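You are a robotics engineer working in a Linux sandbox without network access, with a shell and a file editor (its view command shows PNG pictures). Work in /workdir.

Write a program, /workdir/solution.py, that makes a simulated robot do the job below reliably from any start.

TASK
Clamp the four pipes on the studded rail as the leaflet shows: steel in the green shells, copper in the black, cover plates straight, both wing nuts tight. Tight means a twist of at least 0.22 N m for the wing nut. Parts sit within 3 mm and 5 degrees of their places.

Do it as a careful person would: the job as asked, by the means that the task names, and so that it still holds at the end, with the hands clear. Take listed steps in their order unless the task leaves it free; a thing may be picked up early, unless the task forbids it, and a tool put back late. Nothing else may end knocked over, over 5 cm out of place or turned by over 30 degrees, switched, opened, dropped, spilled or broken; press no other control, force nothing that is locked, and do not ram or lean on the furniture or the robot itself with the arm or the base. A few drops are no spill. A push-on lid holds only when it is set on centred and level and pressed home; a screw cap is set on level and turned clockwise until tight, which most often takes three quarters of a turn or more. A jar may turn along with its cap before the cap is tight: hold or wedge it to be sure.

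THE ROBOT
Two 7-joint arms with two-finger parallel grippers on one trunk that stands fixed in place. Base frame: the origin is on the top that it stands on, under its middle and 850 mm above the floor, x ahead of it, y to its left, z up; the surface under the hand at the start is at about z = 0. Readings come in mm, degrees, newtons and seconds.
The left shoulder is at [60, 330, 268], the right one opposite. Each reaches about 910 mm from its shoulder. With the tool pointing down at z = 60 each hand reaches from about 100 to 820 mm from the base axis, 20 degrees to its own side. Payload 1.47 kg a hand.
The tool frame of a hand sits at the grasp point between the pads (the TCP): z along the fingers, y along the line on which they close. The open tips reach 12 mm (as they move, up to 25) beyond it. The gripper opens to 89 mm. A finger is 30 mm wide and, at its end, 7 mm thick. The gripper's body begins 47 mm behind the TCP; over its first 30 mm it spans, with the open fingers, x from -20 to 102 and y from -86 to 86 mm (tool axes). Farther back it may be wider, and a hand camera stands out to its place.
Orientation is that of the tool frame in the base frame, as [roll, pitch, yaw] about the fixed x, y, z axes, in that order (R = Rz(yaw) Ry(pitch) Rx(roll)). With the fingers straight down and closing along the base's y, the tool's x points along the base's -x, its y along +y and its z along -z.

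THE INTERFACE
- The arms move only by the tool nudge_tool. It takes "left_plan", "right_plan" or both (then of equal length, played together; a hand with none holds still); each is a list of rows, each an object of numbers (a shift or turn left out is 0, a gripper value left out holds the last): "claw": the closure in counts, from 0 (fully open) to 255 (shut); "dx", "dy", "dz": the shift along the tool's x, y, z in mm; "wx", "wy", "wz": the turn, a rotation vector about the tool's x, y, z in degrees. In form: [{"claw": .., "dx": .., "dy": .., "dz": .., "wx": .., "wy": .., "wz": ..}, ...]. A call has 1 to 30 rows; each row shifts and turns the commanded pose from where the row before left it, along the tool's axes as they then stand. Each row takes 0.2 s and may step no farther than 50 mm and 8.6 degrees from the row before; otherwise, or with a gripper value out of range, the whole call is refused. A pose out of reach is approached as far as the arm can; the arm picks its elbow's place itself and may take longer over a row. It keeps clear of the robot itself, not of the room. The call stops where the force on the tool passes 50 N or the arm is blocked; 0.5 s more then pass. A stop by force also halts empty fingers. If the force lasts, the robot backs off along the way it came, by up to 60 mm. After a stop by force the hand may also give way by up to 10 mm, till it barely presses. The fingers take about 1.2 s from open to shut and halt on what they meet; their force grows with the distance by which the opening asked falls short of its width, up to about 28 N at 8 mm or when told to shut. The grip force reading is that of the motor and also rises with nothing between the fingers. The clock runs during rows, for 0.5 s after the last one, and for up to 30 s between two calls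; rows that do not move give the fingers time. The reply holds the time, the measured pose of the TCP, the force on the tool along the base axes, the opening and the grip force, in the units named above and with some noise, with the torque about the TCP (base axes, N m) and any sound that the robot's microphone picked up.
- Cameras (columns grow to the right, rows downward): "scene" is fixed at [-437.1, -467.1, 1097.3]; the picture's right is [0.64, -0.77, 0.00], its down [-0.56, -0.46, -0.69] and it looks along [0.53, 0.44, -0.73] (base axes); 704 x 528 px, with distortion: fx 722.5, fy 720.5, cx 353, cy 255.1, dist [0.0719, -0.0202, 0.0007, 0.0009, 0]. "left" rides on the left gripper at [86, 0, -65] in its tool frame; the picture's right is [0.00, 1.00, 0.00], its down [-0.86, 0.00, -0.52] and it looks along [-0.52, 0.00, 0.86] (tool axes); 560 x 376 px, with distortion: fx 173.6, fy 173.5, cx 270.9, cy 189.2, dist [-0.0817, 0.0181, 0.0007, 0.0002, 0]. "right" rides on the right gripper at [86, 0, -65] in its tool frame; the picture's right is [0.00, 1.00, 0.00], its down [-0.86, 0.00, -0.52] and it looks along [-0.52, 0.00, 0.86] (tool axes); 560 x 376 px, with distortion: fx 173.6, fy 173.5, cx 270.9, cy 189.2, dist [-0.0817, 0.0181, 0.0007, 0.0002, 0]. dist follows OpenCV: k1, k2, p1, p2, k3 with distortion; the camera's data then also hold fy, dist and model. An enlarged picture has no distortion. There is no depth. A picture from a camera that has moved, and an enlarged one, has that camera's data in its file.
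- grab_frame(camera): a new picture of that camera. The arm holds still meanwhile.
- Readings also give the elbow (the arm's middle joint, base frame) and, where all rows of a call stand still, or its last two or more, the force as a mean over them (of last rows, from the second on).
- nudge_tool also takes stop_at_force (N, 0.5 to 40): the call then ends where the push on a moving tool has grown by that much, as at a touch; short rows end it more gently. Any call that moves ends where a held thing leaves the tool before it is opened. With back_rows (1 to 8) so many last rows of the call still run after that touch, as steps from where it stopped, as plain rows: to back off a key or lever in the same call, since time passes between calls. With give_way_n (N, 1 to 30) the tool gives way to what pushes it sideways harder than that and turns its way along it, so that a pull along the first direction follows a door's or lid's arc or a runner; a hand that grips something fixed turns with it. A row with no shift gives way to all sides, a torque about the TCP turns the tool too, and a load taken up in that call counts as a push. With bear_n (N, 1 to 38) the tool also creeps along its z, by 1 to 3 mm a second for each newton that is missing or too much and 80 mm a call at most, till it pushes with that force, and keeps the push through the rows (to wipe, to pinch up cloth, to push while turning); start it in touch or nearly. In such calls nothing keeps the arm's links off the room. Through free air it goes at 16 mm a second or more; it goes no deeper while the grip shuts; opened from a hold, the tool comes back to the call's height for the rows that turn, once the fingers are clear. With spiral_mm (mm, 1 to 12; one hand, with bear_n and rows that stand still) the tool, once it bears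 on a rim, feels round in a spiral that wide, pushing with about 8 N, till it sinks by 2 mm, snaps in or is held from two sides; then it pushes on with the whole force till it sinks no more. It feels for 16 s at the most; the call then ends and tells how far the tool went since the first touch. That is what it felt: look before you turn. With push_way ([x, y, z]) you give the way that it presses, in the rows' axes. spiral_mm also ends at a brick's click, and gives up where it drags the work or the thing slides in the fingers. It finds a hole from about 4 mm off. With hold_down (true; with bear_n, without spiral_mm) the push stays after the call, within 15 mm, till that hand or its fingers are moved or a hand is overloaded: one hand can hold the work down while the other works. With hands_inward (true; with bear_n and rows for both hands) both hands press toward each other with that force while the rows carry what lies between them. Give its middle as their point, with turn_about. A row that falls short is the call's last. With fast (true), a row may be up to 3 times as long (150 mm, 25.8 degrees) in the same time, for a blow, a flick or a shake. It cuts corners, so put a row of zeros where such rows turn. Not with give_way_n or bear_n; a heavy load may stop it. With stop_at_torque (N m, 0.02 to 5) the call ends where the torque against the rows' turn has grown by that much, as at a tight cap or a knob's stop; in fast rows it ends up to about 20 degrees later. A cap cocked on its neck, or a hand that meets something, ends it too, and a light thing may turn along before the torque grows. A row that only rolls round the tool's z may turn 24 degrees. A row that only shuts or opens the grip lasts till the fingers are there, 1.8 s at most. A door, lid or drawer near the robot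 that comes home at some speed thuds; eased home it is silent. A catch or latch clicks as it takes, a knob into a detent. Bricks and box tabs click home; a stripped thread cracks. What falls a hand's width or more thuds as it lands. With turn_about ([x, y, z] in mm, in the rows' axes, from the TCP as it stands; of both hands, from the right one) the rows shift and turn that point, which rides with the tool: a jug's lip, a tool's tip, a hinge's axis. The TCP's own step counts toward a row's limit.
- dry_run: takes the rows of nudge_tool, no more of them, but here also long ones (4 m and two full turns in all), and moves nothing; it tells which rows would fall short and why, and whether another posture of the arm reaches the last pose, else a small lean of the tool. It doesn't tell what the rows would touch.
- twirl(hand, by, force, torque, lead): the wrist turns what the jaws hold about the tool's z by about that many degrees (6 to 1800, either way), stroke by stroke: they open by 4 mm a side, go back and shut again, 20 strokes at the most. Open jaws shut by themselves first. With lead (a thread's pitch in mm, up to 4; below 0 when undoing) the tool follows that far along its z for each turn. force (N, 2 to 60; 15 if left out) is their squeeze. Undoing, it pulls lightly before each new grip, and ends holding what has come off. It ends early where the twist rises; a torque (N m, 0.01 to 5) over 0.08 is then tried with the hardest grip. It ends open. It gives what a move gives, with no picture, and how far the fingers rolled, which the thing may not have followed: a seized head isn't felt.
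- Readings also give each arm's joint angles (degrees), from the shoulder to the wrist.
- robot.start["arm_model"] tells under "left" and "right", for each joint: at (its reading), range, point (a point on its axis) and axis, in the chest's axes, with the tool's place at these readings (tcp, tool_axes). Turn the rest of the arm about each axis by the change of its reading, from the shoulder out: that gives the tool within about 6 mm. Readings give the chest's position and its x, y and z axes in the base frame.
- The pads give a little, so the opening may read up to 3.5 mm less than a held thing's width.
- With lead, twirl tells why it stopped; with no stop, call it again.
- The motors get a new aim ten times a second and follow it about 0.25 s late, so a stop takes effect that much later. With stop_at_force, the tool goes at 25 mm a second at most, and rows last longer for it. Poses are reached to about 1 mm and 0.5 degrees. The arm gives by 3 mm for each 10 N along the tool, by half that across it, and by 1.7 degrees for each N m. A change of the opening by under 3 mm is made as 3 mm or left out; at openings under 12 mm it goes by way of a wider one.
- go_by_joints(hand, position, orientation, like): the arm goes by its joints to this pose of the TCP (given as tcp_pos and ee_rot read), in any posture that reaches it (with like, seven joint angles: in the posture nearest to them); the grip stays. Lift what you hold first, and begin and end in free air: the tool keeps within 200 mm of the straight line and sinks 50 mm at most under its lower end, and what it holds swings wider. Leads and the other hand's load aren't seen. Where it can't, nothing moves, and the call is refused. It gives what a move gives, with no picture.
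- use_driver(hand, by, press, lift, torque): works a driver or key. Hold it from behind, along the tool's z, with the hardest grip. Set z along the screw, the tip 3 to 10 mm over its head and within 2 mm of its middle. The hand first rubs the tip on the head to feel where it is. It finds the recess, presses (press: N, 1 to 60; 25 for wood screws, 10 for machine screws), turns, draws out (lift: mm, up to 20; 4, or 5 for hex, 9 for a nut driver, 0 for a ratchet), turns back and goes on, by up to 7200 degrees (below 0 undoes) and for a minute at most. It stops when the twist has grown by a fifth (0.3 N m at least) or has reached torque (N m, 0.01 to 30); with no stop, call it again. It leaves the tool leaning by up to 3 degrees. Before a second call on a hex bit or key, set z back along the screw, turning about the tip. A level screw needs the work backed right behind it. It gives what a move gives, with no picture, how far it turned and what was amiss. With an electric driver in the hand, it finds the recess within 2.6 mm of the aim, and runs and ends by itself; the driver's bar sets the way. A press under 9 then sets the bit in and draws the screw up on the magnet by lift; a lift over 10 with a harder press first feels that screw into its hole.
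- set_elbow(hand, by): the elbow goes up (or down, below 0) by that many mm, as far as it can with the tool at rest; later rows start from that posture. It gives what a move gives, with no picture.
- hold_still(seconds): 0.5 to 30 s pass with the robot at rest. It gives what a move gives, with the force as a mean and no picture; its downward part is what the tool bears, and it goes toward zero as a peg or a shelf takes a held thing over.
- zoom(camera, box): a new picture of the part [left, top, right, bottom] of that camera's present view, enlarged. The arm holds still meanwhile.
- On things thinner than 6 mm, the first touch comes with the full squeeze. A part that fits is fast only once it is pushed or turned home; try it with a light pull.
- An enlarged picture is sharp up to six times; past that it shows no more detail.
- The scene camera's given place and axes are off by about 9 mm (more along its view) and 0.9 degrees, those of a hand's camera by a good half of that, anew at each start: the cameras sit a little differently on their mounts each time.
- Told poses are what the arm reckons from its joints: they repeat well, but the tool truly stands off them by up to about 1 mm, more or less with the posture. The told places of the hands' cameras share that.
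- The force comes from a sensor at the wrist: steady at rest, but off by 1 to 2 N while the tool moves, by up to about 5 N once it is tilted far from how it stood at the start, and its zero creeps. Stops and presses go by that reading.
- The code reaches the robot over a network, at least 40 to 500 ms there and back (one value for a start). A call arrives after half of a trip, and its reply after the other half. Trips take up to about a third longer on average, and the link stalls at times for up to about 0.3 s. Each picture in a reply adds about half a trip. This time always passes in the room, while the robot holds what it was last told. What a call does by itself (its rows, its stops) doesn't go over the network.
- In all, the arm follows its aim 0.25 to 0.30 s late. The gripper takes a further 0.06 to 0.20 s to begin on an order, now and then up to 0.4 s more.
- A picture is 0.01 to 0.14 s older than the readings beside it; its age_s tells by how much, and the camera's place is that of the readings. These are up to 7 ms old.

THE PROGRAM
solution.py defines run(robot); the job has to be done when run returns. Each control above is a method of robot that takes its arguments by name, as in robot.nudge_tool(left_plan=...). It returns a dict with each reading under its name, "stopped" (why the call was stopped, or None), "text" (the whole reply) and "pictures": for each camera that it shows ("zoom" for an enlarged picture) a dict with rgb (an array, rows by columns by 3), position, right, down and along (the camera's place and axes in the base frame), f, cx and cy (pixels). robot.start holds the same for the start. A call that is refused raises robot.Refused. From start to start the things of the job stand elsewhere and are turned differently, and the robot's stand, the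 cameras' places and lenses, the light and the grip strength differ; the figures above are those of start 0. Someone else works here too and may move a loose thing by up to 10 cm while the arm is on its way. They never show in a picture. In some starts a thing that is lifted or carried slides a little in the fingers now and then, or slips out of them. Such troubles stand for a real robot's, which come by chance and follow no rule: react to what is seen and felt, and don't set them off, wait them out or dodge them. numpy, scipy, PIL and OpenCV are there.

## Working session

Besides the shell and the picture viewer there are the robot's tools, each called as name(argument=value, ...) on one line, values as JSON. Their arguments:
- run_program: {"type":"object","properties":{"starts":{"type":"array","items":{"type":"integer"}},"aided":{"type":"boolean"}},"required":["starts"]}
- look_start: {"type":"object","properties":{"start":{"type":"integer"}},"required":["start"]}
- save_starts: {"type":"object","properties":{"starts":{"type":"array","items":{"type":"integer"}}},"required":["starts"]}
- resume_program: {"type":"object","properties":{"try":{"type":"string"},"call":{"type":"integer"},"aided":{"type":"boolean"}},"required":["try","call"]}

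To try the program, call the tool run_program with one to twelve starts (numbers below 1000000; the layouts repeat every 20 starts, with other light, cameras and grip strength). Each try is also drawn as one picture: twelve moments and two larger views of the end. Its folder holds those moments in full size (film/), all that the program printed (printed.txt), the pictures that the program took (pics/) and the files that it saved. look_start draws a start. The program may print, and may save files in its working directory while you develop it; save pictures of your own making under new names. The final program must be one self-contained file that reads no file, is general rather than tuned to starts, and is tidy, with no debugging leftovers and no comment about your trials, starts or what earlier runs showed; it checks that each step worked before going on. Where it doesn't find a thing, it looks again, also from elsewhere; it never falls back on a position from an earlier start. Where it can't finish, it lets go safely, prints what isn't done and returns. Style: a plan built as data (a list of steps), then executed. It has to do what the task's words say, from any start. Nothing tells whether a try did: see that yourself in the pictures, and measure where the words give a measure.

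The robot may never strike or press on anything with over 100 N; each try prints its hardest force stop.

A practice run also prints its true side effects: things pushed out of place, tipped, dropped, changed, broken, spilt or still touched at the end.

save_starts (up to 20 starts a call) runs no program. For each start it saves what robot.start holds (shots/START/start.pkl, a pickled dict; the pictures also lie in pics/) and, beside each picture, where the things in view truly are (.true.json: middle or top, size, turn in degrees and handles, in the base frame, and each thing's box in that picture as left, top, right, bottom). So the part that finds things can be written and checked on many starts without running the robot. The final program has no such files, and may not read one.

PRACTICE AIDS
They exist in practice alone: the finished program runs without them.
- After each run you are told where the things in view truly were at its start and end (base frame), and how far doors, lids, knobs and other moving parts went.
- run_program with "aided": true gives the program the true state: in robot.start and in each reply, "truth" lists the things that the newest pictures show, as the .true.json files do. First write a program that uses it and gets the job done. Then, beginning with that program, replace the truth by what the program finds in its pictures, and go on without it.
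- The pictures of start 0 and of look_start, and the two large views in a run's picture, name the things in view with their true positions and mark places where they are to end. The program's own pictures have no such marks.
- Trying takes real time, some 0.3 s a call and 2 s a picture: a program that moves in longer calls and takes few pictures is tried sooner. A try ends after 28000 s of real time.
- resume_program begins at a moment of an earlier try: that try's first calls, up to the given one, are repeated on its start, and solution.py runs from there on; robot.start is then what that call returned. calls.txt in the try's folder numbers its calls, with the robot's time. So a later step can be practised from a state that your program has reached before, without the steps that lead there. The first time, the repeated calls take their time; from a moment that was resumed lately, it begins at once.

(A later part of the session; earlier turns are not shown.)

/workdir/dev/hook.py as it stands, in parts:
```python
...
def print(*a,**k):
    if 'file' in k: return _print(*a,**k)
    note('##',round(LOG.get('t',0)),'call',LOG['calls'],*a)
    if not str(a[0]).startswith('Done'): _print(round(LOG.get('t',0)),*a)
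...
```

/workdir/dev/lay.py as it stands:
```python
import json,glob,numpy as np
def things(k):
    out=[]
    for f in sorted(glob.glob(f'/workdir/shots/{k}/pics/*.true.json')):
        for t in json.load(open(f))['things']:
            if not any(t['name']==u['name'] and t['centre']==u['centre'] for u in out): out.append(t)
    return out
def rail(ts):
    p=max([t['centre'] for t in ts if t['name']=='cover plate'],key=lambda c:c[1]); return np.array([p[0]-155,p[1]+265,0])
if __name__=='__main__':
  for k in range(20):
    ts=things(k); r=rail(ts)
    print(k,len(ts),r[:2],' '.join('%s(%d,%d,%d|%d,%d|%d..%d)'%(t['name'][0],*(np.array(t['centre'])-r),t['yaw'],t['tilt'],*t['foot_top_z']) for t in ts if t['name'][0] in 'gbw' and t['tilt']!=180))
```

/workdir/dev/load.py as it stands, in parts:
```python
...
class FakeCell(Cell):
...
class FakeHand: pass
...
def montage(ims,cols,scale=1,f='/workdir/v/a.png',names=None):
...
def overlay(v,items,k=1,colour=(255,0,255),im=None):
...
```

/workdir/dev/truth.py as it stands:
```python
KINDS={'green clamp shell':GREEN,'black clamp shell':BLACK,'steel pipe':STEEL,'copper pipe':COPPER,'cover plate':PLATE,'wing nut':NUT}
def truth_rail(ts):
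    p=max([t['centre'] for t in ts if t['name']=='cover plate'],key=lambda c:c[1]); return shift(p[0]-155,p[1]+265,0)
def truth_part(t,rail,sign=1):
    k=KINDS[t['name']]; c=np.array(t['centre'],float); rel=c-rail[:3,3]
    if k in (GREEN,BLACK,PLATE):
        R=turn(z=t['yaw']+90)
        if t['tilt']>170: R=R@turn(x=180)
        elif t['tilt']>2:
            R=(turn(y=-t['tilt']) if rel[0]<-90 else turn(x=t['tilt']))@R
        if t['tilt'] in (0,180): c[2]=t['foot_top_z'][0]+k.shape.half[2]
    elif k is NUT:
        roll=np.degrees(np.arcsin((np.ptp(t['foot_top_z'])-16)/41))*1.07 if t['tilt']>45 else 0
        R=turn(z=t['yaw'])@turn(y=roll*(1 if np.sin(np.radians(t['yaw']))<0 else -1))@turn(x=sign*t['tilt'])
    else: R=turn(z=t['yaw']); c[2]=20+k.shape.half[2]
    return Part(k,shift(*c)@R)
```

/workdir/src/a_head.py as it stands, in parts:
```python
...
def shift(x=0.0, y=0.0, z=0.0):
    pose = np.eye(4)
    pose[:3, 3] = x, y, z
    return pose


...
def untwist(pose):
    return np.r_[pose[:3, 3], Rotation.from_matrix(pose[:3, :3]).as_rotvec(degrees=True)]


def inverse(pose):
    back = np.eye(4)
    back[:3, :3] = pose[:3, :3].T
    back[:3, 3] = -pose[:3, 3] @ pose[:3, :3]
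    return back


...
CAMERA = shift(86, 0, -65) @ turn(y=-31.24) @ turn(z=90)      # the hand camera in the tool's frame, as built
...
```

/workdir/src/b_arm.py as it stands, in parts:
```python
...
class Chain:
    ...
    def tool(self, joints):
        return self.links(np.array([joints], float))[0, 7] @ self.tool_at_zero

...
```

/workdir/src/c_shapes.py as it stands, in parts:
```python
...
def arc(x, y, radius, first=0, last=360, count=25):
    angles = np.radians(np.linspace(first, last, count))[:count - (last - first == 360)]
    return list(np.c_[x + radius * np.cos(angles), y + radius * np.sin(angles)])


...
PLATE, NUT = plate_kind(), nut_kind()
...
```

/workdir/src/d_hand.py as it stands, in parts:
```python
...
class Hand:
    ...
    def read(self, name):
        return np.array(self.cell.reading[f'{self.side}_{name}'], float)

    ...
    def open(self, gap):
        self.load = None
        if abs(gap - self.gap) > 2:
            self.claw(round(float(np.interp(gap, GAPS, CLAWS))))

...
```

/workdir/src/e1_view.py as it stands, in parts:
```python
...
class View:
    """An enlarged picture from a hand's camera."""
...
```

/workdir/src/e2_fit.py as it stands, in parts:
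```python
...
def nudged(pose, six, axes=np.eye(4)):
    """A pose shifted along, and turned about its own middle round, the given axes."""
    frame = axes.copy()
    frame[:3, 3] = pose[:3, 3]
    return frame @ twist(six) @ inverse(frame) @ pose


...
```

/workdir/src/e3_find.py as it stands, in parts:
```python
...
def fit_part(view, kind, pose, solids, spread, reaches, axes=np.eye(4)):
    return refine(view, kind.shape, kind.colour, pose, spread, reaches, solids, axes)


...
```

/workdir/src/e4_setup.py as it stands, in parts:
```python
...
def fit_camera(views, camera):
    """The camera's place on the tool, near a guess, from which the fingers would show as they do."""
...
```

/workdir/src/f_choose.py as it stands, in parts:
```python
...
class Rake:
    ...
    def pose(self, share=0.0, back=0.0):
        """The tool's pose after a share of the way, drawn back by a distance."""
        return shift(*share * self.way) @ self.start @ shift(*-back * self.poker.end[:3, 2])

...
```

View /workdir/v/a.png

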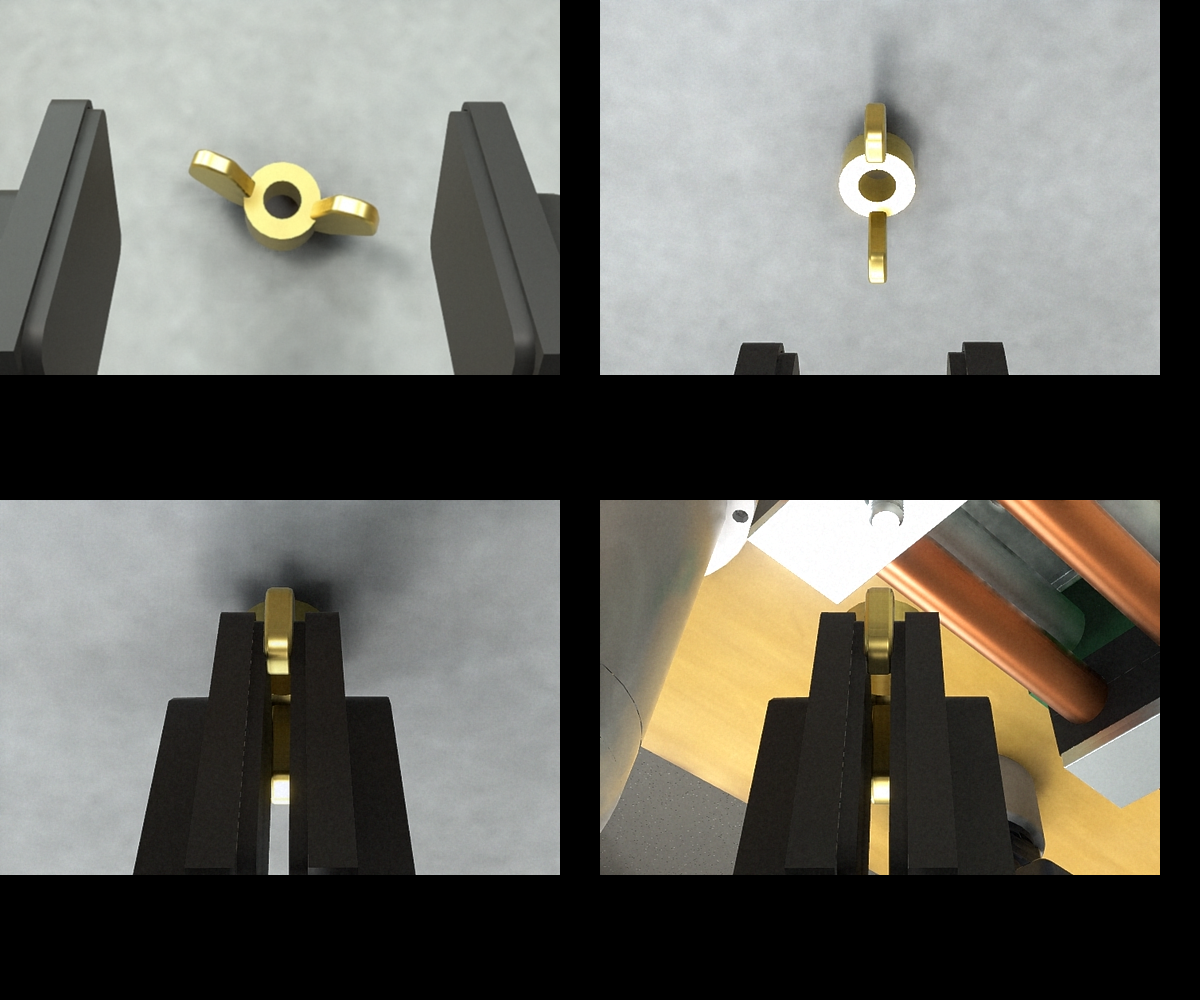

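```bash
cd /workdir; cat src/e1_view.py; cat src/e2_fit.py; sed -n '/def calibrate/,/^def get_ready/p' src/e4_setup.py
```

```text
# ---------------------------------------------------------------- pictures

BINS = 8                # the directions into which edges are sorted


def blur(image, sigma):
    return cv2.GaussianBlur(image, (0, 0), sigma)


def sample(image, pixels):
    flat = pixels.reshape(1, -1, 2) if pixels.ndim == 2 else pixels
    values = cv2.remap(image, flat.astype(np.float32), None, cv2.INTER_LINEAR, borderMode=cv2.BORDER_REPLICATE)
    return values[0] if pixels.ndim == 2 else values


class View:
    """An enlarged picture from a hand's camera."""

    def __init__(self, picture, hand):
        self.hand, self.tool, self.gap = hand, hand.pose, hand.gap
        self.rgb, self.focal, self.centre = picture['rgb'], picture['f'], np.array([picture['cx'], picture['cy']])
        self.size = np.array(self.rgb.shape[1::-1])
        self.smooth = blur(self.rgb.astype(np.float32), 1.0)
        self.tone = np.log(self.smooth + 30)
        self.cache = {}
        self.robot = self.fingers() + hand.cell.robot_solids()

    @property
    def camera(self):
        return self.tool @ self.hand.camera

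    def pixels(self, points):
        """Where points of the camera's frame show."""
        return points[..., :2] / np.maximum(points[..., 2:], 1.0) * self.focal + self.centre

    def where(self, points):
        """Where points of the base frame show."""
        return self.pixels(apply(inverse(self.camera), points))

    def shows(self, pixels, border=2):
        return ((pixels > border) & (pixels < self.size - 1 - border)).all(-1)

    def point(self, pixel, height):
        """The point at this height that shows at a pixel."""
        ray = self.camera[:3, :3] @ np.r_[(pixel - self.centre) / self.focal, 1]
        return self.camera[:3, 3] + ray * (height - self.camera[2, 3]) / ray[2]

    def scale(self, point):
        """Pixels for each mm at a point of the base frame."""
        return self.focal / max(apply(inverse(self.camera), point)[2], 1.0)

    def likeness(self, colour):
        """How much each pixel looks like a colour, from 0 to 1."""
        if colour not in self.cache:
            self.cache[colour] = colour_likeness(self.smooth, colour)
        return self.cache[colour]

    def edges(self):
        """For each direction, how clearly a sharp edge runs across it at each pixel, from 0 to 1."""
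        if 'edges' not in self.cache:
            across, down = (cv2.Sobel(self.tone, cv2.CV_32F, *order) / 8 for order in ((1, 0), (0, 1)))
            xx, xy, yy = (blur((a * b).sum(2), 0.7) for a, b in ((across, across), (across, down), (down, down)))
            grain = np.sqrt(np.percentile(xx + yy, 30))
            maps = []
            for heading in np.arange(BINS) * np.pi / BINS:
                c, s = np.cos(heading), np.sin(heading)
                power = np.maximum(xx * c * c + 2 * xy * c * s + yy * s * s, 0).astype(np.float32)
                ridge = np.maximum(np.sqrt(power) - 0.8 * blur(np.sqrt(power), 3.5) - grain, 0)
                maps.append(np.minimum(ridge / 0.025, 1) * (power / (xx + yy + 1e-9)) ** 2)
            self.cache['edges'] = np.array(maps, np.float32)
        return self.cache['edges']

    def fingers(self):
        """The fingers as solids."""
        y, z = self.gap / 2, finger_reach(self.gap)
        pieces = [((-16.5, y, -40), (16.5, y + 7, z)), ((-7, y, -40), (7, y + 14, z - 8)), ((-20, y - 2, -60), (22, y + 30, z - 36))]
        return [box(np.multiply(low, (1, side, 1)), np.multiply(high, (1, side, 1)), self.tool) for low, high in pieces for side in (1, -1)]


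def colour_likeness(rgb, colour):
    red, green, blue = np.moveaxis(rgb, -1, 0) + 8
    light = rgb.mean(-1) + 8
    warmth = (red - blue) / (red + blue)
    if colour == 'green':
        likeness = ((green - np.maximum(red, blue)) / green - 0.06) / 0.12
    elif colour == 'black':
        likeness = np.minimum((0.75 - light / np.percentile(light, 70)) / 0.2, (0.24 - np.abs(warmth)) / 0.08)
        likeness = np.minimum(likeness, 1 - colour_likeness(rgb, 'green'))
    elif colour == 'brass':
        likeness = np.minimum((warmth - 0.1) / 0.1, (green / red - 0.6) / 0.1)
    elif colour == 'copper':
        likeness = np.minimum((warmth - 0.1) / 0.1, (0.75 - green / red) / 0.1)
    elif colour == 'wood':
        likeness = (warmth - 0.15) / 0.15
    else:
        likeness = np.minimum((0.22 - np.abs(warmth)) / 0.1, 1 - colour_likeness(rgb, 'green'))
    return np.clip(likeness, 0, 1).astype(np.float32)


def hidden_by(solids, eye, points):
    """Which points one of the solids hides from the eye."""
    hidden = np.zeros(len(points), bool)
    for pose, half in solids:
        back = inverse(pose)
        start = apply(back, eye)
        ways = apply(back, points) - start + 1e-9
        first, second = (-half - start) / ways, (half - start) / ways
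        enter, leave = np.minimum(first, second).max(1), np.maximum(first, second).min(1)
        hidden |= (enter < leave) & (leave > 0) & (enter < 1 - 1.5 / np.linalg.norm(ways, axis=1))
    return hidden


def in_the_way(view, solids, point, radius):
    """The solids that may hide something within a radius of a point."""
    return [(pose, half) for pose, half in solids if hidden_by([(pose, half + radius)], view.camera[:3, 3], point[None])[0]]


def snap(hand, points, margin):
    """A view that holds these points of the base frame, with a margin round them."""
    lens = hand.cell.robot.start['pictures'][hand.side]
    size = np.array(lens['rgb'].shape[1::-1], float)
    local = apply(inverse(hand.pose @ hand.camera), np.reshape(points, (-1, 3)))
    local = (local[:, None] + margin * np.array([(1, 0, 0), (-1, 0, 0), (0, 1, 0), (0, -1, 0)])).reshape(-1, 3)
    local[:, :2] = np.clip(local[:, :2] / np.maximum(local[:, 2:], 1), -1.7, 1.7)
    local[:, 2] = 1
    matrix = np.array([[lens['f'], 0, lens['cx']], [0, lens['fy'], lens['cy']], [0, 0, 1]])
    raw = cv2.projectPoints(local, np.zeros(3), np.zeros(3), matrix, np.array(lens['dist'], float))[0][:, 0]
    half = size / 2 * np.clip((np.ptp(raw, axis=0) / size).max(), 1 / 6, 0.9)
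    middle = np.clip((raw.min(0) + raw.max(0)) / 2, half, size - half)
    frame = np.round(np.r_[middle - half, middle + half]).astype(int).tolist()
    return View(hand.cell.call('zoom', camera=hand.side, box=frame)['pictures']['zoom'], hand)


def sight_poses(hand, point, distance, slants, unlike, solids):
    """Tool poses from which the camera sees a point freely, with their costs, the nearest first."""
    options = []
    for yaw, bearing, slant in itertools.product(range(0, 360, 30), (0, 45, -45, 90, -90), slants):
        way = apply(turn(z=yaw + bearing) @ turn(y=-slant), UP)
        tool = turn(z=yaw) @ DOWN
        tool[:3, 3] = point + distance * way - apply(tool, hand.camera[:3, 3])
        if unlike is None or angle(way, unlike - point) > 28:
            options.append((sum(apart(hand.pose, tool)) + 3 * (slant - slants[0]) ** 2 / 10 + abs(bearing), tool, way))
    costs, tools, ways = map(np.array, zip(*options))
    reaches = np.arange(45, distance, 15.0)
    hidden = np.maximum(30 * (1 - reaches / distance) - distance_to_boxes(point + reaches[:, None] * ways[:, None], solids), 0).max(1)
    costs += 30 * hidden
    free = finger_room(solids, tools, [hand.gap]) > 25
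    return [(costs[i], tools[i]) for i in np.argsort(costs) if free[i]]


def go_to_see(cell, point, distance, slants, unlike=None, without=None):
    """Takes a camera to a clear sight of a point, from another side than `unlike`; returns its hand, or None."""
    for hand in cell.hands[::-1] if point[1] > 300 else cell.hands:
        for _, tool in sight_poses(hand, point, distance, slants, unlike, cell.solids(without))[:25]:
            if postures := hand.postures([tool], hand.body(), margin=24):
                with contextlib.suppress(Trouble):
                    hand.travel([tool], postures[0][1])
                    return hand
    return None


# ---------------------------------------------------------------- fitting shapes to pictures

@dataclass(eq=False)
class Fit:
    quality: float          # the evidence for each mm of edge that ought to show
    evidence: float
    pose: np.ndarray


class Outline:
    """The edges of a shape that show in a view, when it has a pose (local) in the camera's frame."""

    def __init__(self, view, shape, local, solids=(), every=1):
        rays = unit(inverse(local)[:3, 3] - shape.points)
        first, second = (rays * shape.first).sum(1), (rays * shape.second).sum(1)
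        chosen = np.flatnonzero((first * second < 0) | (shape.sharp & (first > 0) & (second > 0)))[::every]
        points, rays, ways = shape.points[chosen], rays[chosen], shape.ways[chosen]
        bulge, outward = unit(shape.first[chosen] + shape.second[chosen]), np.cross(ways, rays)
        weights = np.linalg.norm(outward, axis=1) * shape.spacing * every
        outward = unit(outward) * np.where((outward * bulge).sum(1) < 0, -1, 1)[:, None]
        march = rays[:, None] * np.geomspace(0.7, 2 * shape.half.max(), 14)[:, None]
        rim = (first * second < 0)[chosen] & ~shape.holds((points + 0.8 * outward)[:, None] - march).any(1)
        seen = apply(local, points)
        pixels = view.pixels(seen)
        along, out = (view.pixels(apply(local, points + 0.2 * way)) - pixels for way in (ways, outward))
        normals = unit(along[:, ::-1] * (1, -1))
        normals *= np.where((normals * out).sum(1) < 0, -1, 1)[:, None]
        keep = ~shape.holds((points + 0.5 * bulge)[:, None] + march).any(1)
        self.length = weights[keep].sum()
        if solids:
            keep &= view.shows(pixels) & ~hidden_by(solids, view.camera[:3, 3], apply(view.camera, seen))
        self.view, self.points, self.pixels, self.normals = view, points[keep], pixels[keep], normals[keep]
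        self.rim, self.weights, self.scales = rim[keep], weights[keep], view.focal / np.maximum(seen[keep, 2], 1)
        self.bins = np.round(np.arctan2(*self.normals.T[::-1]) * BINS / np.pi).astype(int) % BINS

    def contrast(self, colour, pixels, steps):
        """The likeness to a colour a step inside and a step outside the edge."""
        likeness = self.view.likeness(colour)
        return sample(likeness, pixels - steps), sample(likeness, pixels + steps)

    def matches(self, colour, reach):
        """For each point, the pixel within reach that is likeliest its edge, and how much that counts."""
        span = np.maximum(reach * self.scales, 2.0)
        steps = span[:, None] * np.linspace(-1, 1, int(np.clip(4 * span.max(), 9, 61)) | 1)
        line = self.pixels[:, None] + steps[..., None] * self.normals[:, None]
        across, along = self.normals[:, None], self.normals[:, None, ::-1] * (1, -1)
        slope = sum(sample(self.view.tone, line + 0.7 * across + k * along) - sample(self.view.tone, line - 0.7 * across + k * along)
                    for k in (-1.5, 0, 1.5))
        strength = np.linalg.norm(slope, axis=2) / 4.2
        merit = np.sqrt(np.minimum(strength, 0.15)) * np.exp(-0.7 * (steps / span[:, None]) ** 2)
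        if colour:
            inner, outer = self.contrast(colour, line, across * np.maximum(0.8 * self.scales, 2)[:, None, None])
            merit *= np.where(self.rim[:, None], 0.4 + 0.3 * inner + np.maximum(inner - outer, 0), 1)
        peaks = (strength[:, 1:-1] > strength[:, :-2]) & (strength[:, 1:-1] >= strength[:, 2:])
        rows, best = np.arange(len(steps)), np.argmax(merit[:, 1:-1] * peaks, 1) + 1
        before, peak, after = (strength[rows, best + k] for k in (-1, 0, 1))
        fine = np.clip(0.5 * (before - after) / np.minimum(before - 2 * peak + after, -1e-9), -0.5, 0.5)
        offsets = steps[rows, best] + fine * (steps[:, 1] - steps[:, 0])
        weights = self.weights * peaks.any(1) * np.clip((peak - 0.008) / 0.04, 0, 1)
        return self.pixels + offsets[:, None] * self.normals, weights

    def evidence(self, colour):
        """How many mm of edge speak for the shape being there, less those that speak against it."""
        if not len(self.points):
            return 0.0
        steps = np.maximum(0.6 * self.scales, 1.0)[:, None, None] * np.linspace(-1, 1, 5)[:, None]
        line = np.clip(np.round(self.pixels[:, None] + steps * self.normals[:, None]), 0, self.view.size - 1).astype(int)
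        merit = self.view.edges()[self.bins[:, None], line[..., 1], line[..., 0]].max(1) - 0.35
        if colour:
            inner, outer = self.contrast(colour, self.pixels, self.normals * np.maximum(1.2 * self.scales, 2)[:, None])
            merit += self.rim * (inner - 0.4 * outer - 0.6)
        return float(merit @ self.weights)


def adjust(sights, spread, reaches):
    """The parameters with which the shapes fit their views best.

    A sight is (view, shape, colour, solids, place); place turns the parameters into the shape's
    pose in the camera's frame. The spread tells how far from zero each parameter is likely to be.
    """
    spread = np.array(spread, float)
    values = np.zeros(len(spread))
    for reach in reaches:
        slopes, misfits, weights = [], [], []
        for view, shape, colour, solids, place in sights:
            outline = Outline(view, shape, place(values), solids, every=1 + (reach > 2))
            if not len(outline.points):
                continue
            targets, weight = outline.matches(colour, reach)
            trials = np.array([place(values + step) for step in np.vstack([0 * values, 0.01 * np.diag(spread)])])
            across = ((view.pixels(apply(trials, outline.points)) - targets) * outline.normals).sum(2) / outline.scales
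            slopes.append((across[1:] - across[0]).T / 0.01)
            misfits.append(across[0])
            weights.append(weight)
        if not slopes:
            break
        slopes, misfits, weights = np.vstack(slopes), np.concatenate(misfits), np.concatenate(weights)
        step, tolerance = np.zeros(len(spread)), max(reach / 3.5, 0.25)
        for _ in range(6):
            trust = weights / (1 + ((misfits + slopes @ step) / tolerance) ** 2) / tolerance ** 2 / 10
            step = -np.linalg.solve((slopes.T * trust) @ slopes + np.eye(len(spread)), (slopes.T * trust) @ misfits + values / spread)
        values = values + step * spread
    return values


def nudged(pose, six, axes=np.eye(4)):
    """A pose shifted along, and turned about its own middle round, the given axes."""
    frame = axes.copy()
    frame[:3, 3] = pose[:3, 3]
    return frame @ twist(six) @ inverse(frame) @ pose


def refine(view, shape, colour, pose, spread, reaches, solids, axes=np.eye(4)):
    """The fit near a pose; the spread is along and round the given axes."""
    solids, back = [*solids, *view.fingers()], inverse(view.camera)
    pose = nudged(pose, adjust([(view, shape, colour, solids, lambda six: back @ nudged(pose, six, axes))], spread, reaches), axes)
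    outline = Outline(view, shape, back @ pose, solids)
    evidence = outline.evidence(colour)
    return Fit(evidence / (max(outline.weights.sum(), 0.5 * outline.length) + 1), evidence, pose)


class Scanner:
    """A coarse map of a view, for sliding outlines over it."""

    def __init__(self, view, colour, scale, cell):
        self.view, self.shrink, self.cell = view, min(1.0, 1 / (scale * cell)), max(cell, 1 / scale)
        wide = np.ones((int(1.2 * cell * scale) * 2 + 1,) * 2, np.uint8)
        maps = [blur(cv2.dilate(edges, wide), 0.7 * cell * scale) - 0.4 for edges in view.edges()]
        maps += [view.likeness(colour) - 0.7, 0.1 - 0.4 * view.likeness(colour)] if colour else [0 * maps[0]] * 2
        self.maps = np.array([cv2.resize(layer, None, fx=self.shrink, fy=self.shrink, interpolation=cv2.INTER_AREA) for layer in maps])
        self.windows = {}

    def slide(self, outline, radius):
        """The best merit of an outline within a radius (mm) of where it is, and the shift in pixels that has it."""
        reach = int(radius / self.cell) + 1
        if reach not in self.windows:
            padded = np.pad(self.maps, [(0, 0)] + [(2 * reach + 1,) * 2] * 2, constant_values=-0.03)
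            self.windows[reach] = np.lib.stride_tricks.sliding_window_view(padded, (2 * reach + 1,) * 2, (1, 2))
        windows, rim = self.windows[reach], outline.rim
        steps = outline.normals[rim] * 1.8 * self.cell * outline.scales[rim, None]
        pixels = np.vstack([outline.pixels, outline.pixels[rim] - steps, outline.pixels[rim] + steps])
        layers = np.r_[outline.bins, np.repeat([BINS, BINS + 1], rim.sum())]
        weights = np.r_[outline.weights, outline.weights[rim], outline.weights[rim]].astype(np.float32)
        cells = np.clip(np.round((pixels + 0.5) * self.shrink - 0.5).astype(int) + reach + 1, 0, np.array(windows.shape[2:0:-1]) - 1)
        merits = np.tensordot(weights, windows[layers, cells[:, 1], cells[:, 0]], 1)
        row, column = np.unravel_index(np.argmax(merits), merits.shape)
        return float(merits[row, column]), np.array([column - reach, row - reach]) / self.shrink

    def place(self, shape, pose, radius, every=3):
        """The best merit of a shape when it is slid level from a pose, and the pose that has it."""
        view = self.view
        merit, pixels = self.slide(Outline(view, shape, inverse(view.camera) @ pose, every=every), radius)
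        return merit, shift(*view.point(view.where(pose[:3, 3]) + pixels, pose[2, 3]) - pose[:3, 3]) @ pose
def calibrate(hand):
    """Finds how a hand's camera sits on its mount; where the fingers show poorly, against another background."""
    guesses = [CAMERA] + [CAMERA @ shift(x, y, z) for x, y in arc(0, 0, 8, count=7) for z in (-7, 7)]
    fits = []
    for yaw in (None, 180, 0):
        if yaw is not None:
            hand.travel([shift(320, hand.chain.points[0, 1] / 2, CLEAR_HEIGHT) @ turn(z=yaw) @ DOWN])
        views = []
        for gap in (30, WIDE_OPEN):
            hand.open(gap)
            corners = itertools.product((16, -16), (hand.gap / 2 + 10, -hand.gap / 2 - 10), (finger_reach(hand.gap), -12))
            views.append(snap(hand, apply(hand.pose, list(corners)), 14))
        fits += [fit_camera(views, guess) for guess in guesses]
        best = max(fits, key=lambda fit: fit.quality)
        if best.quality > 0.45:
            break
    if best.quality < 0.2:
        raise Trouble(f'the {hand.side} camera does not show its fingers')
    hand.camera = best.pose


def match_board(view):
    """The board's pose at which its outline best parts grey from wood, and how many mm of it do."""
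    step, low, high = 4, np.array([-300, -1000]), np.array([900, 1100])
    xs, ys = np.meshgrid(*map(np.arange, low, high, (step, step)), indexing='ij')
    pixels = view.where(np.dstack([xs, ys, np.full(xs.shape, BOARD_TOP / 2)]))
    wood = (sample(view.likeness('wood'), pixels) - 0.5) * view.shows(pixels)
    across, along = np.meshgrid(*[np.arange(-150, 151) * step] * 2, indexing='ij')
    matches = []
    for yaw in np.arange(-24, 25, 1.5):
        local = apply(inverse(turn(z=yaw) @ BOARD[0]), np.dstack([across, along, 0 * along]))
        beyond = (np.abs(local[..., :2]) - BOARD[1][:2]).max(-1)
        merits = cv2.filter2D(wood, -1, np.sign(beyond) * (np.abs(beyond) < 16), borderType=cv2.BORDER_CONSTANT)
        best = np.argmax(merits)
        matches.append((merits.flat[best] * step * step / 16, shift(xs.flat[best], ys.flat[best]) @ turn(z=yaw)))
    return max(matches, key=lambda match: match[0])


def find_board(cell):
    hand = cell.hands[0]
    for y in (0, -150, 150):
        hand.travel([shift(310, y, CLEAR_HEIGHT) @ turn(z=180) @ DOWN])
        view = snap(hand, (250, y, 0), 700)
        length, board = match_board(view)
        if length > 600:
            cell.board = cell.rail = board
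            spread = [5, 5, 0.01, 0.01, 0.01, 1.25]
            cell.board = cell.rail = refine(view, BOARD_SHAPE, 'steel', board, spread, [10, 6, 4, 3], cell.screens()).pose
            return
    raise Trouble('the board was not found')


def fit_rail(cell, views, rail, spread, reaches):
    """The fit of the rail and the shells on it, near a pose."""
    placed = [part for part in cell.parts if part.placed]
    pieces = [(RAIL, None, shift(z=SEAT), None)] + [(part.kind.shape, part.kind.colour, inverse(cell.rail) @ part.pose, part)
                                                    for part in placed if part.kind in (GREEN, BLACK)]
    others = {piece[3]: [solid for part in cell.parts if part is not piece[3] and part.pose[2, 3] > SEAT for solid in part.solids()]
              for piece in pieces}
    sights = [(view, shape, colour, moved(rail @ inverse(cell.rail), others[part]) + view.fingers(),
               lambda six, seen=inverse(view.camera) @ rail, place=place: seen @ twist(six) @ place)
              for view in views for shape, colour, place, part in pieces]
    six = adjust(sights, spread, reaches)
    outlines = [(Outline(view, shape, place(six), solids), colour) for view, shape, colour, solids, place in sights]
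    evidence = sum(outline.evidence(colour) for outline, colour in outlines)
    return Fit(evidence / (sum(outline.weights.sum() for outline, _ in outlines) + 50), evidence, rail @ twist(six))


def view_rail(cell, hand, height, margin):
    """Views of the rail from above each stud, from two sides that are as far apart as the arm allows."""
    views, corners = [], apply(cell.rail, [(x, y, SEAT) for x in (-50, 50) for y in (-100, 100)])
    for y, yaws in ((-STUD_Y, (180, 0, 90, -90)), (STUD_Y, (0, 180, -90, 90))):
        tools = [cell.rail @ shift(0, y, height) @ turn(z=yaw) @ DOWN for yaw in yaws]
        for tool in itertools.islice((tool for tool in tools if hand.postures([tool], hand.body(), margin=15)), 2):
            with contextlib.suppress(Trouble):
                hand.travel([tool])
                views.append(snap(hand, corners, margin))
    return views


def straighten_camera(hand, views, rail):
    """Turns a hand's camera about the finger tips until its views agree on where the bare rail is."""
    def camera(values):
        return shift(z=22) @ turn(*values[6:]) @ shift(z=-22) @ hand.camera

    sights = [(view, RAIL, None, view.fingers(),
               lambda values, tool=view.tool: inverse(tool @ camera(values)) @ rail @ twist(values[:6]) @ shift(z=SEAT)) for view in views]
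    hand.camera = camera(adjust(sights, [2, 2, 0.1, 0.01, 0.01, 1, 0.7, 0.7, 0.7], [4, 3, 2, 1.5, 1, 0.7]))


def measure_rail(cell, hand):
    """The rail's pose as one arm finds it."""
    hand.open(WIDE_OPEN)
    for radius, yaws, height in ((25, 6, 255), (120, 40, 330)):
        if len(views := view_rail(cell, hand, height, radius)) < 2:
            continue
        top = cell.rail @ shift(z=SEAT)
        scanner = Scanner(views[0], None, views[0].scale(top[:3, 3]), 1.2)
        trials = [scanner.place(RAIL, top @ turn(z=yaw), radius) for yaw in np.arange(-yaws, yaws + 1, 1.5)]
        _, top = max(trials, key=lambda trial: trial[0])
        fit = max((fit_rail(cell, views, guess, [3, 3, 2, 0.01, 0.01, 1.5], [4, 3, 2, 1.5, 1, 1, 0.7])
                   for guess in (top @ shift(z=-SEAT), cell.rail)), key=lambda fit: fit.evidence)
        if fit.quality > 0.1:
            if not any(part.placed for part in cell.parts):
                straighten_camera(hand, views, shift(z=-fit.pose[2, 3]) @ fit.pose)
                fit = fit_rail(cell, views, fit.pose, [2, 2, 2, 0.01, 0.01, 1], [3, 2, 1.5, 1, 0.7])
            return shift(z=-fit.pose[2, 3]) @ fit.pose
    raise Trouble('the rail was not found')


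def find_rail(cell, hand):
    """Measures the rail anew, and takes what is on it along."""
    rail = inverse(hand.bias) @ measure_rail(cell, hand)
    for part in cell.parts:
        if part.pose[2, 3] > SEAT:
            part.pose = rail @ inverse(cell.rail) @ part.pose
    cell.rail = rail


def get_ready(cell):
```

```bash
cd /workdir; ls dev; ls runs/054_start222/pics | head -30; head -24 runs/054_start222/calls.txt
```

```text
arm1.py
blind.py
cal1.py
cal2.py
cal3.py
cal4.py
cal5.py
cal6.py
cal7.py
cal8.py
carries.py
dry.py
dryall.sh
embed.py
f1.py
fab.py
fake.py
final.py
geo1.py
geo2.py
geo3.py
geo4.py
hist.py
hook.py
jam.py
kin.py
lay.py
lib2.py
load.py
mk.sh
mont.py
moves.py
near.py
nl.sh
nutdry.sh
off.py
p1.py
p2.py
p3.py
p4.py
plan1.py
plib.py
q1.py
q2.py
q3.py
q4.py
q5.py
q6.py
q7.py
q8.py
r1.py
r2.py
r3.py
r4.py
rect.py
res.sh
sal.py
show.py
sl.sh
slips.py
state.py
stopnut.py
sub.py
t1.py
t2.py
t3.py
t4.py
t5.py
t_lean.py
t_ledge.py
t_pair.py
t_pipes.py
tmp.py
truth.py
unused.py
vis.py
000_left.json
000_left.png
000_right.json
000_right.png
000_scene.json
000_scene.png
004_zoom.json
004_zoom.png
007_zoom.json
007_zoom.png
009_zoom.json
009_zoom.png
011_zoom.json
011_zoom.png
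015_zoom.json
015_zoom.png
018_zoom.json
018_zoom.png
021_zoom.json
021_zoom.png
023_zoom.json
023_zoom.png
026_zoom.json
026_zoom.png
031_zoom.json
031_zoom.png
034_zoom.json
034_zoom.png
036_zoom.json
036_zoom.png
1 1.2 s nudge_tool
2 2.9 s nudge_tool
3 4.6 s nudge_tool
4 4.8 s zoom
5 6.5 s nudge_tool
6 6.7 s zoom
7 9.1 s nudge_tool
8 9.3 s zoom
9 11.0 s nudge_tool
10 11.2 s zoom
11 15.6 s go_by_joints
12 20.3 s go_by_joints
13 20.4 s zoom
14 23.3 s go_by_joints
15 23.4 s zoom
16 28.8 s go_by_joints
17 28.9 s zoom
18 30.8 s go_by_joints
19 31.0 s zoom
20 35.5 s go_by_joints
21 35.6 s zoom
22 38.5 s go_by_joints
23 40.9 s go_by_joints
24 42.9 s go_by_joints
```

```bash
cd /workdir; cat > dev/n222.py <<'E'
exec(open('/workdir/dev/load.py').read())
R='runs/054_start222/pics/'
def pic(n,gap,camera=CAMERA,tool=None):
    j=json.load(open(R+n+'_zoom.json')); C=np.eye(4); C[:3,:3]=np.array([j['right'],j['down'],j['along']]).T; C[:3,3]=j['position']
    u,_,vt=np.linalg.svd(C[:3,:3]); C[:3,:3]=u@vt
    h=FakeHand(); h.side='left'; h.camera=camera; h.pose=C@inverse(CAMERA); h.gap=gap; h.cell=FakeCell(dict(rail=np.eye(4),parts=[])); h.load=None
    return View(dict(rgb=cv2.imread(R+n+'_zoom.png')[...,::-1].copy(),f=j['f'],cx=j['cx'],cy=j['cy']),h)
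guesses=[CAMERA]+[CAMERA@shift(x,y,z) for x,y in arc(0,0,8,count=7) for z in(-7,7)]
cams={}
for side,(a,b) in dict(first=('004','007'),second=('009','011')).items():
    vs=[pic(a,30),pic(b,88.8)]
    best=max((fit_camera(vs,g) for g in guesses),key=lambda f:f.quality); print(side,vs[0].tool[:3,3],best.quality,untwist(inverse(CAMERA)@best.pose)); cams[side]=best.pose
for side in cams:
  for g in [g for g in NUT.grips if g.final]:
    print(side,untwist(g.pose))
    for n in('416','420'):
        v=pic(n,4.0,cams[side]); pose=v.tool@inverse(g.pose)
        gs=[nudged(pose,[0,0,d,0,t,0],v.tool) for d,t in((0,0),(4,0),(4,7),(4,-7))]
        for f in [fit_part(v,NUT,q,[],[3,.3,2,.5,5,1],[4,3,2,1.2,.8,.6],v.tool) for q in gs]:
            print('  ',n,'q %.2f'%f.quality,(inverse(v.tool)@f.pose)[:3,3]-inverse(g.pose)[:3,3],untwist(inverse(v.tool)@f.pose@g.pose)[3:])
    break
E
python3 dev/n222.py; grep -h "in hand" runs/0{4,5}*/log.txt | grep "gap [34]\." | awk '{print}' | cut -c1-120 | awk 'NR%2==0' | tail -70
```

```text
first [380.94 -89.15 399.12] 0.7096421934082887 [-0.78 -3.33 -5.11  0.3   0.02 -0.32]
second [356.1  158.23 399.27] 0.7099196388333342 [ 2.68 -4.57  9.25  0.29  0.13  0.12]
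first [  0.     0.    25.34   0.   180.     0.  ]
   416 q -0.28 [-0.69  0.01 -0.3 ] [ 0.02 -0.06  0.58]
   416 q -0.40 [-1.02  0.01  3.59] [-0.    0.41  0.61]
   416 q -0.40 [-0.11 -0.03  3.92] [-0.03  4.32  0.5 ]
   416 q -0.48 [-0.2  -0.04  4.  ] [ 0.   -8.36  0.35]
   420 q -0.31 [1.37 0.01 0.61] [ 0.   -0.67  0.45]
   420 q -0.28 [-0.9  -0.02  3.5 ] [0.01 0.28 0.47]
   420 q -0.30 [ 0.03 -0.05  3.95] [-0.03  4.44  0.32]
   420 q -0.24 [-2.05 -0.05  3.37] [-0.01 -6.28  0.32]
second [  0.     0.    25.34   0.   180.     0.  ]
   416 q 0.21 [-0.65  0.08 -0.24] [ 0.01 -3.04 -0.3 ]
   416 q 0.13 [-0.56  0.05  3.38] [ 0.05  0.19 -0.28]
   416 q 0.19 [-1.68  0.05  3.26] [ 0.05  3.84 -0.41]
   416 q 0.10 [-0.62  0.04  3.95] [ 0.03 -3.6  -0.29]
   420 q 0.42 [ 0.68 -0.21  0.23] [-0.06  0.28  0.72]
   420 q 0.36 [-0.91  0.02  3.74] [-0.01  0.74 -0.07]
   420 q 0.40 [-0.92  0.01  3.36] [-0.01  4.41 -0.04]
   420 q 0.30 [-0.75  0.04  3.88] [ 0.01 -3.2  -0.06]
  in hand 123 [0.1 0.4 0.1] [2.3 0.1 2.3] gap 4.2 err [-0.5  0.5  4.1] (yaw -1.0 tilt 0)
  in hand 131 [ 0.   1.5 -0.2] [-0.5  0.1  0.1] gap 4.2 err [-0.4 -0.5 -0.5] (yaw -118.0 tilt 0)
  in hand 138 [ 0.   1.7 -0.2] [0.4 0.1 0.1] gap 4.2 err [-0.5  1.2 -0.5] (yaw -115.0 tilt 1)
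  in hand 91 [0.  1.6 0. ] [ 0.1  0.1 -0.3] gap 3.9 err [ 0.2  0.3 -0.5] (yaw -74.0 tilt 0)
  in hand 102 [ 0.   1.9 -0.1] [-0.1  0.1 -0.4] gap 3.9 err [-0.  -0.2 -0.6] (yaw -72.0 tilt 0)
  in hand 94 [-0.   2.  -0.1] [ 0.6  0.  -0.2] gap 4.0 err [ 0.1 -0.2 -0.6] (yaw -135.0 tilt 0)
  in hand 105 [ 0.   2.2 -0. ] [ 0.  -0.  -0.3] gap 4.0 err [-0.1  0.1 -0.5] (yaw -117.0 tilt 0)
  in hand 249 [-0.1  2.6  0.1] [-0.5 -0.1 -0. ] gap 3.9 err [-1.2 -0.2 -0.5] (yaw -155.0 tilt 0)
  in hand 97 [-0.   1.3  0. ] [ 0.1  0.  -0.1] gap 3.9 err [ 0.  -0.8 -0.5] (yaw -114.0 tilt 0)
  in hand 104 [-0.   1.7 -0.1] [ 0.3 -0.   0.2] gap 3.9 err [ 0.1  0.4 -0.6] (yaw -119.0 tilt 0)
  in hand 107 [ 0.   1.8 -0. ] [-0.1  0.  -0.3] gap 4.0 err [-0.1  0.2 -0.6] (yaw 73.0 tilt 0)
  in hand 118 [0.  1.6 0.1] [ 0.2  0.  -0.4] gap 4.0 err [ 0.1 -0.3 -0.5] (yaw 73.0 tilt 0)
  in hand 126 [0.  2.3 0.1] [-0.   0.  -0.2] gap 3.8 err [ 1.2  0.8 -0.6] (yaw -118.0 tilt 0)
  in hand 133 [0.  1.9 0.1] [-0.1  0.  -0.2] gap 3.8 err [ 0.7  0.9 -0.5] (yaw -138.0 tilt 0)
  in hand 125 [-0.1  2.  -0.4] [ 0.7 -0.4 -0.2] gap 4.0 err [ 1.7  1.  -0.5] (yaw -133.0 tilt 0)
  in hand 136 [-0.1  2.2 -0.8] [ 0.1 -0.2  0.1] gap 4.0 err [ 1.7  0.2 -0.5] (yaw -152.0 tilt 0)
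  in hand 310 [ 0.   1.7 -0.1] [0.2 0.1 0.1] gap 4.0 err [-0.3  0.4 -0.5] (yaw -108.0 tilt 0)
  in hand 109 [0.  1.5 0. ] [-0.1  0.  -0.4] gap 4.0 err [-1.7 -0.4 -0.5] (yaw -73.0 tilt 0)
  in hand 116 [0.  1.3 0.2] [-0.1  0.1 -0.4] gap 4.0 err [-2.1 -0.8 -0.6] (yaw -45.0 tilt 0)
  in hand 97 [0.  2.3 0.1] [-0.2  0.  -0.1] gap 3.9 err [-0.5  0.1 -0.6] (yaw -107.0 tilt 1)
  in hand 108 [-0.   2.1  0. ] [-0.2  0.  -0.3] gap 3.9 err [-0.1  0.1 -0.5] (yaw -74.0 tilt 1)
  in hand 106 [ 0.   2.1 -0.1] [ 0.3  0.  -0.2] gap 4.0 err [-0.2  0.6 -0.5] (yaw -73.0 tilt 0)
  in hand 113 [ 0.   0.9 -0.1] [ 0.1  0.  -0.3] gap 4.0 err [ 0.4 -0.  -0.5] (yaw -88.0 tilt 0)
  in hand 106 [-0.1  1.4  0.4] [ 0.5 -0.  -0. ] gap 4.1 err [-0.3  0.3 -0.5] (yaw -74.0 tilt 1)
  in hand 113 [-0.1  1.5  0.1] [ 0.3 -0.1 -0.1] gap 4.1 err [-0.1  0.9 -0.5] (yaw -92.0 tilt 1)
  in hand 90 [ 0.   1.1 -0. ] [ 0.   0.  -0.2] gap 3.9 err [ 0.3  0.  -0.5] (yaw -89.0 tilt 0)
  in hand 97 [0.  1.3 0.2] [ 0.2  0.  -0.3] gap 3.9 err [ 0.9  0.1 -0.5] (yaw -85.0 tilt 0)
  in hand 92 [0.  1.3 0.4] [ 0.1 -0.  -0.3] gap 4.0 err [ 0.4  0.3 -0.5] (yaw -74.0 tilt 0)
  in hand 103 [0.  1.5 0.3] [-0.2 -0.  -0.3] gap 4.0 err [-0.3  0.1 -0.6] (yaw -73.0 tilt 0)
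  in hand 107 [-0.   2.  -0.2] [ 0.1  0.  -0.3] gap 4.1 err [ 0.6  0.6 -0.6] (yaw -109.0 tilt 0)
  in hand 114 [-0.   1.9  0.2] [ 0.3 -0.1 -0.6] gap 4.1 err [-0.3 -1.4 -0.5] (yaw 73.0 tilt 0)
  in hand 93 [-0.   2.   0.1] [ 0.5 -0.  -0. ] gap 4.1 err [ 0.8  0.9 -0.6] (yaw -93.0 tilt 0)
  in hand 104 [0.  1.4 0.1] [ 0.6  0.  -0.2] gap 4.1 err [ 0.3 -0.  -0.6] (yaw -132.0 tilt 0)
  in hand 119 [-0.   1.5 -0. ] [ 0.2 -0.  -0. ] gap 4.1 err [ 0.6 -0.3 -0.5] (yaw -134.0 tilt 0)
  in hand 130 [ 0.   1.9 -0.1] [ 0.2 -0.  -0.1] gap 4.1 err [ 0.2 -0.3 -0.5] (yaw -151.0 tilt 0)
  in hand 116 [ 0.   1.7 -0.1] [-0.6  0.  -0.2] gap 4.0 err [-0.6 -0.1 -0.5] (yaw -149.0 tilt 0)
  in hand 127 [ 0.  2. -0.] [ 0.1  0.1 -0.3] gap 4.0 err [-0.4 -0.4 -0.5] (yaw -111.0 tilt 0)
  in hand 161 [ 0.   1.6 -0.1] [-0.3 -0.  -0. ] gap 4.0 err [-0.2  0.  -0.5] (yaw -150.0 tilt 1)
  in hand 172 [-0.   1.3 -0.1] [-0.1  0.  -0.1] gap 4.0 err [-0.7 -0.2 -0.5] (yaw -118.0 tilt 0)
  in hand 101 [ 0.   1.5 -0.2] [-0.1  0.2 -0.3] gap 3.9 err [ 0.3 -0.5 -0.6] (yaw -90.0 tilt 0)
  in hand 114 [ 0.   2.  -0.3] [ 0.1  0.1 -0. ] gap 3.9 err [ 0.1 -0.1 -0.5] (yaw -108.0 tilt 0)
  in hand 114 [-0.   0.5  0.2] [-0.1 -0.1 -0.6] gap 4.0 err [-0.   1.1 -0.5] (yaw 142.0 tilt 0)
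  in hand 150 [ 0.   2.1 -0.2] [0.1 0.1 0. ] gap 4.0 err [-0.3  0.  -0.6] (yaw -107.0 tilt 0)
  in hand 163 [-0.   2.   0.1] [ 0.3 -0.  -0.1] gap 4.0 err [0.1 0.7 0.2] (yaw -180.0 tilt 0)
  in hand 104 [0.  1.5 0. ] [-0.1  0.  -0.2] gap 4.0 err [ 0.1 -0.3 -0.9] (yaw -180.0 tilt 0)
  in hand 111 [-0.   1.6 -0.1] [-0.3  0.1 -0.2] gap 4.0 err [-0.2  0.1  0.1] (yaw -180.0 tilt 1)
  in hand 93 [-0.   1.8 -0. ] [ 0.  0. -0.] gap 4.0 err [-0.7  0.4 -0.3] (yaw 0.0 tilt 0)
  in hand 100 [ 0.   1.9 -0. ] [0.3 0.1 0. ] gap 4.0 err [0.  0.4 0.5] (yaw 0.0 tilt 1)
```

```bash
cd /workdir; sed -n '1,/^def calibrate/p' src/e4_setup.py; grep -n "^CAMERA" -A3 src/*.py; cat runs/054_start222/pics/000_left.json; cat runs/054_start222/pics/000_right.json; sed -n '/^def fit_part/,/^def /p' src/e3_find.py; grep -h "camera" runs/0{4,5}*/log.txt | tail -40
```

```text
# ---------------------------------------------------------------- finding the board and the rail

CLEAR_HEIGHT = 400.0        # at this height the fingers are above all that stands on the bench


def fit_camera(views, camera):
    """The camera's place on the tool, near a guess, from which the fingers would show as they do."""
    shapes = [finger_shape(view.gap) for view in views]
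    for spread, reaches in (([6, 6, 8, 0.01, 0.01, 0.01], [9, 6, 4, 2.5, 1.5, 1]), ([3, 3, 3, 0.6, 0.6, 0.6], [1.5, 1, 0.7, 0.7])):
        sights = [(view, shape, 'black', [], lambda six: inverse(camera @ twist(six))) for view, shape in zip(views, shapes)]
        camera = camera @ twist(adjust(sights, spread, reaches))
    outlines = [Outline(view, shape, inverse(camera)) for view, shape in zip(views, shapes)]
    evidence = sum(outline.evidence('black') for outline in outlines)
    return Fit(evidence / (sum(outline.weights.sum() for outline in outlines) + 1), evidence, camera)


def calibrate(hand):
src/a_head.py:92:CAMERA = shift(86, 0, -65) @ turn(y=-31.24) @ turn(z=90)      # the hand camera in the tool's frame, as built
src/a_head.py-93-HOVER, LIFT = 65.0, 45.0        # how far the tool stands off before it takes a part, and how far it lifts it
{"position": [270.5, 158.3, 382.1], "right": [0.0027, 1.0, 0.0011], "down": [0.8556, -0.0029, 0.5175], "along": [0.5175, -0.0004, -0.8557], "f": 173.6, "cx": 270.9, "cy": 189.2, "fy": 173.5, "dist": [-0.0817, 0.0181, 0.0007, 0.0002, 0], "model": "radial", "age_s": 0.042}{"position": [295.2, -88.7, 424.2], "right": [0.0028, 1.0, -0.0003], "down": [0.8554, -0.0022, 0.518], "along": [0.518, -0.0017, -0.8554], "f": 173.6, "cx": 270.9, "cy": 189.2, "fy": 173.5, "dist": [-0.0817, 0.0181, 0.0007, 0.0002, 0], "model": "radial", "age_s": 0.029}def fit_part(view, kind, pose, solids, spread, reaches, axes=np.eye(4)):
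    return refine(view, kind.shape, kind.colour, pose, spread, reaches, solids, axes)


def polish(cell, view, kind, pose, solids):
  camera right [-0.4  6.1  5.1  0.1 -0.   0.1]
  camera left [3.6 2.1 1.8 0.1 0.2 0.4]
  camera right [-7.2 -0.6 -4.2  0.2  0.   0.3]
  camera left [-1.1 -3.2 -7.9  0.2  0.3 -0.1]
  camera right [ 3.8  2.3 -4.6  0.1 -0.1 -0.2]
  camera left [-1.  -0.9  1.3  0.1 -0.  -0.2]
  camera right [-0.1  2.2  2.2  0.2 -0.2 -0.3]
  camera left [-3.9  1.   2.4  0.2  0.  -0.1]
  camera right [ 2.5  4.4 -7.1  0.1  0.1 -0.1]
  camera left [-1.6  4.8 -5.  -0.   0.2 -0.1]
  camera right [ 2.5  4.4 -7.4  0.1  0.1 -0.1]
  camera left [-1.7  5.  -5.5  0.1  0.2 -0.1]
  camera right [ 3.3  1.4  1.2  0.1 -0.3 -0.3]
  camera left [-0.9  2.7 -3.2  0.2  0.2 -0.1]
  camera right [-0.1  2.3  2.4  0.2 -0.2 -0.3]
  camera left [-3.9  1.   2.4  0.2  0.1 -0.1]
  camera right [ 0.2 -7.9 -3.   0.3 -0.2  0.2]
  camera left [0.7 1.1 1.1 0.2 0.2 0.2]
  camera right [ 2.5  4.4 -7.1  0.1  0.1 -0.1]
  camera left [-1.7  5.  -5.2  0.2  0.2 -0.1]
  camera right [ 3.3  1.4  1.2  0.1 -0.2 -0.3]
  camera left [-0.9  2.7 -3.2  0.2  0.2 -0.1]
  camera right [-2.   4.9 -0.4  0.1 -0.   0.2]
  camera left [ 3.1  0.4 10.4  0.2  0.3 -0.4]
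  camera right [-0.1  2.3  2.4  0.2 -0.2 -0.3]
  camera left [-4.   0.9  2.4  0.2  0.1 -0.1]
  camera right [ 0.2 -7.9 -3.   0.3 -0.2  0.2]
  camera left [0.6 1.  1.2 0.1 0.2 0.2]
  camera right [ 2.5  4.4 -7.1  0.1  0.1 -0.1]
  camera left [-1.7  5.  -5.2  0.1  0.2 -0.1]
  camera right [ 3.3  1.4  1.2  0.1 -0.2 -0.3]
  camera left [-0.9  2.7 -3.3  0.2  0.2 -0.1]
  camera right [-2.   4.9 -0.5  0.1 -0.   0.3]
  camera left [ 3.1  0.4 10.3  0.2  0.3 -0.4]
  camera right [-0.1  2.3  2.4  0.2 -0.2 -0.3]
  camera left [-3.9  0.9  2.4  0.2  0.1 -0.1]
  camera right [-2.   4.9 -0.4  0.1 -0.   0.3]
  camera left [ 3.1  0.4 10.3  0.2  0.3 -0.4]
  camera right [ 0.2 -7.9 -3.   0.3 -0.2  0.2]
  camera left [0.7 1.  1.1 0.2 0.2 0.2]
```

```bash
cd /workdir; cat >> dev/n222.py <<'E'
ims=[]
g=[g for g in NUT.grips if g.final][0]
for n in('416','420'):
    v=pic(n,4.0,cams['second']); pose=v.tool@inverse(g.pose)
    for d in (0,4):
        f=fit_part(v,NUT,nudged(pose,[0,0,d,0,0,0],v.tool),[],[3,.3,2,.5,5,1],[4,3,2,1.2,.8,.6],v.tool)
        ims.append(overlay(v,[(NUT.shape,f.pose)],3)[150:1000,600:1100])
for n,gap in (('009',30),('011',88.8)):
    v=pic(n,gap,cams['second']); print(v.rgb.shape)
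montage(ims,4,0.7)
E
python3 dev/n222.py >/dev/null
```

```text
(no output)
```

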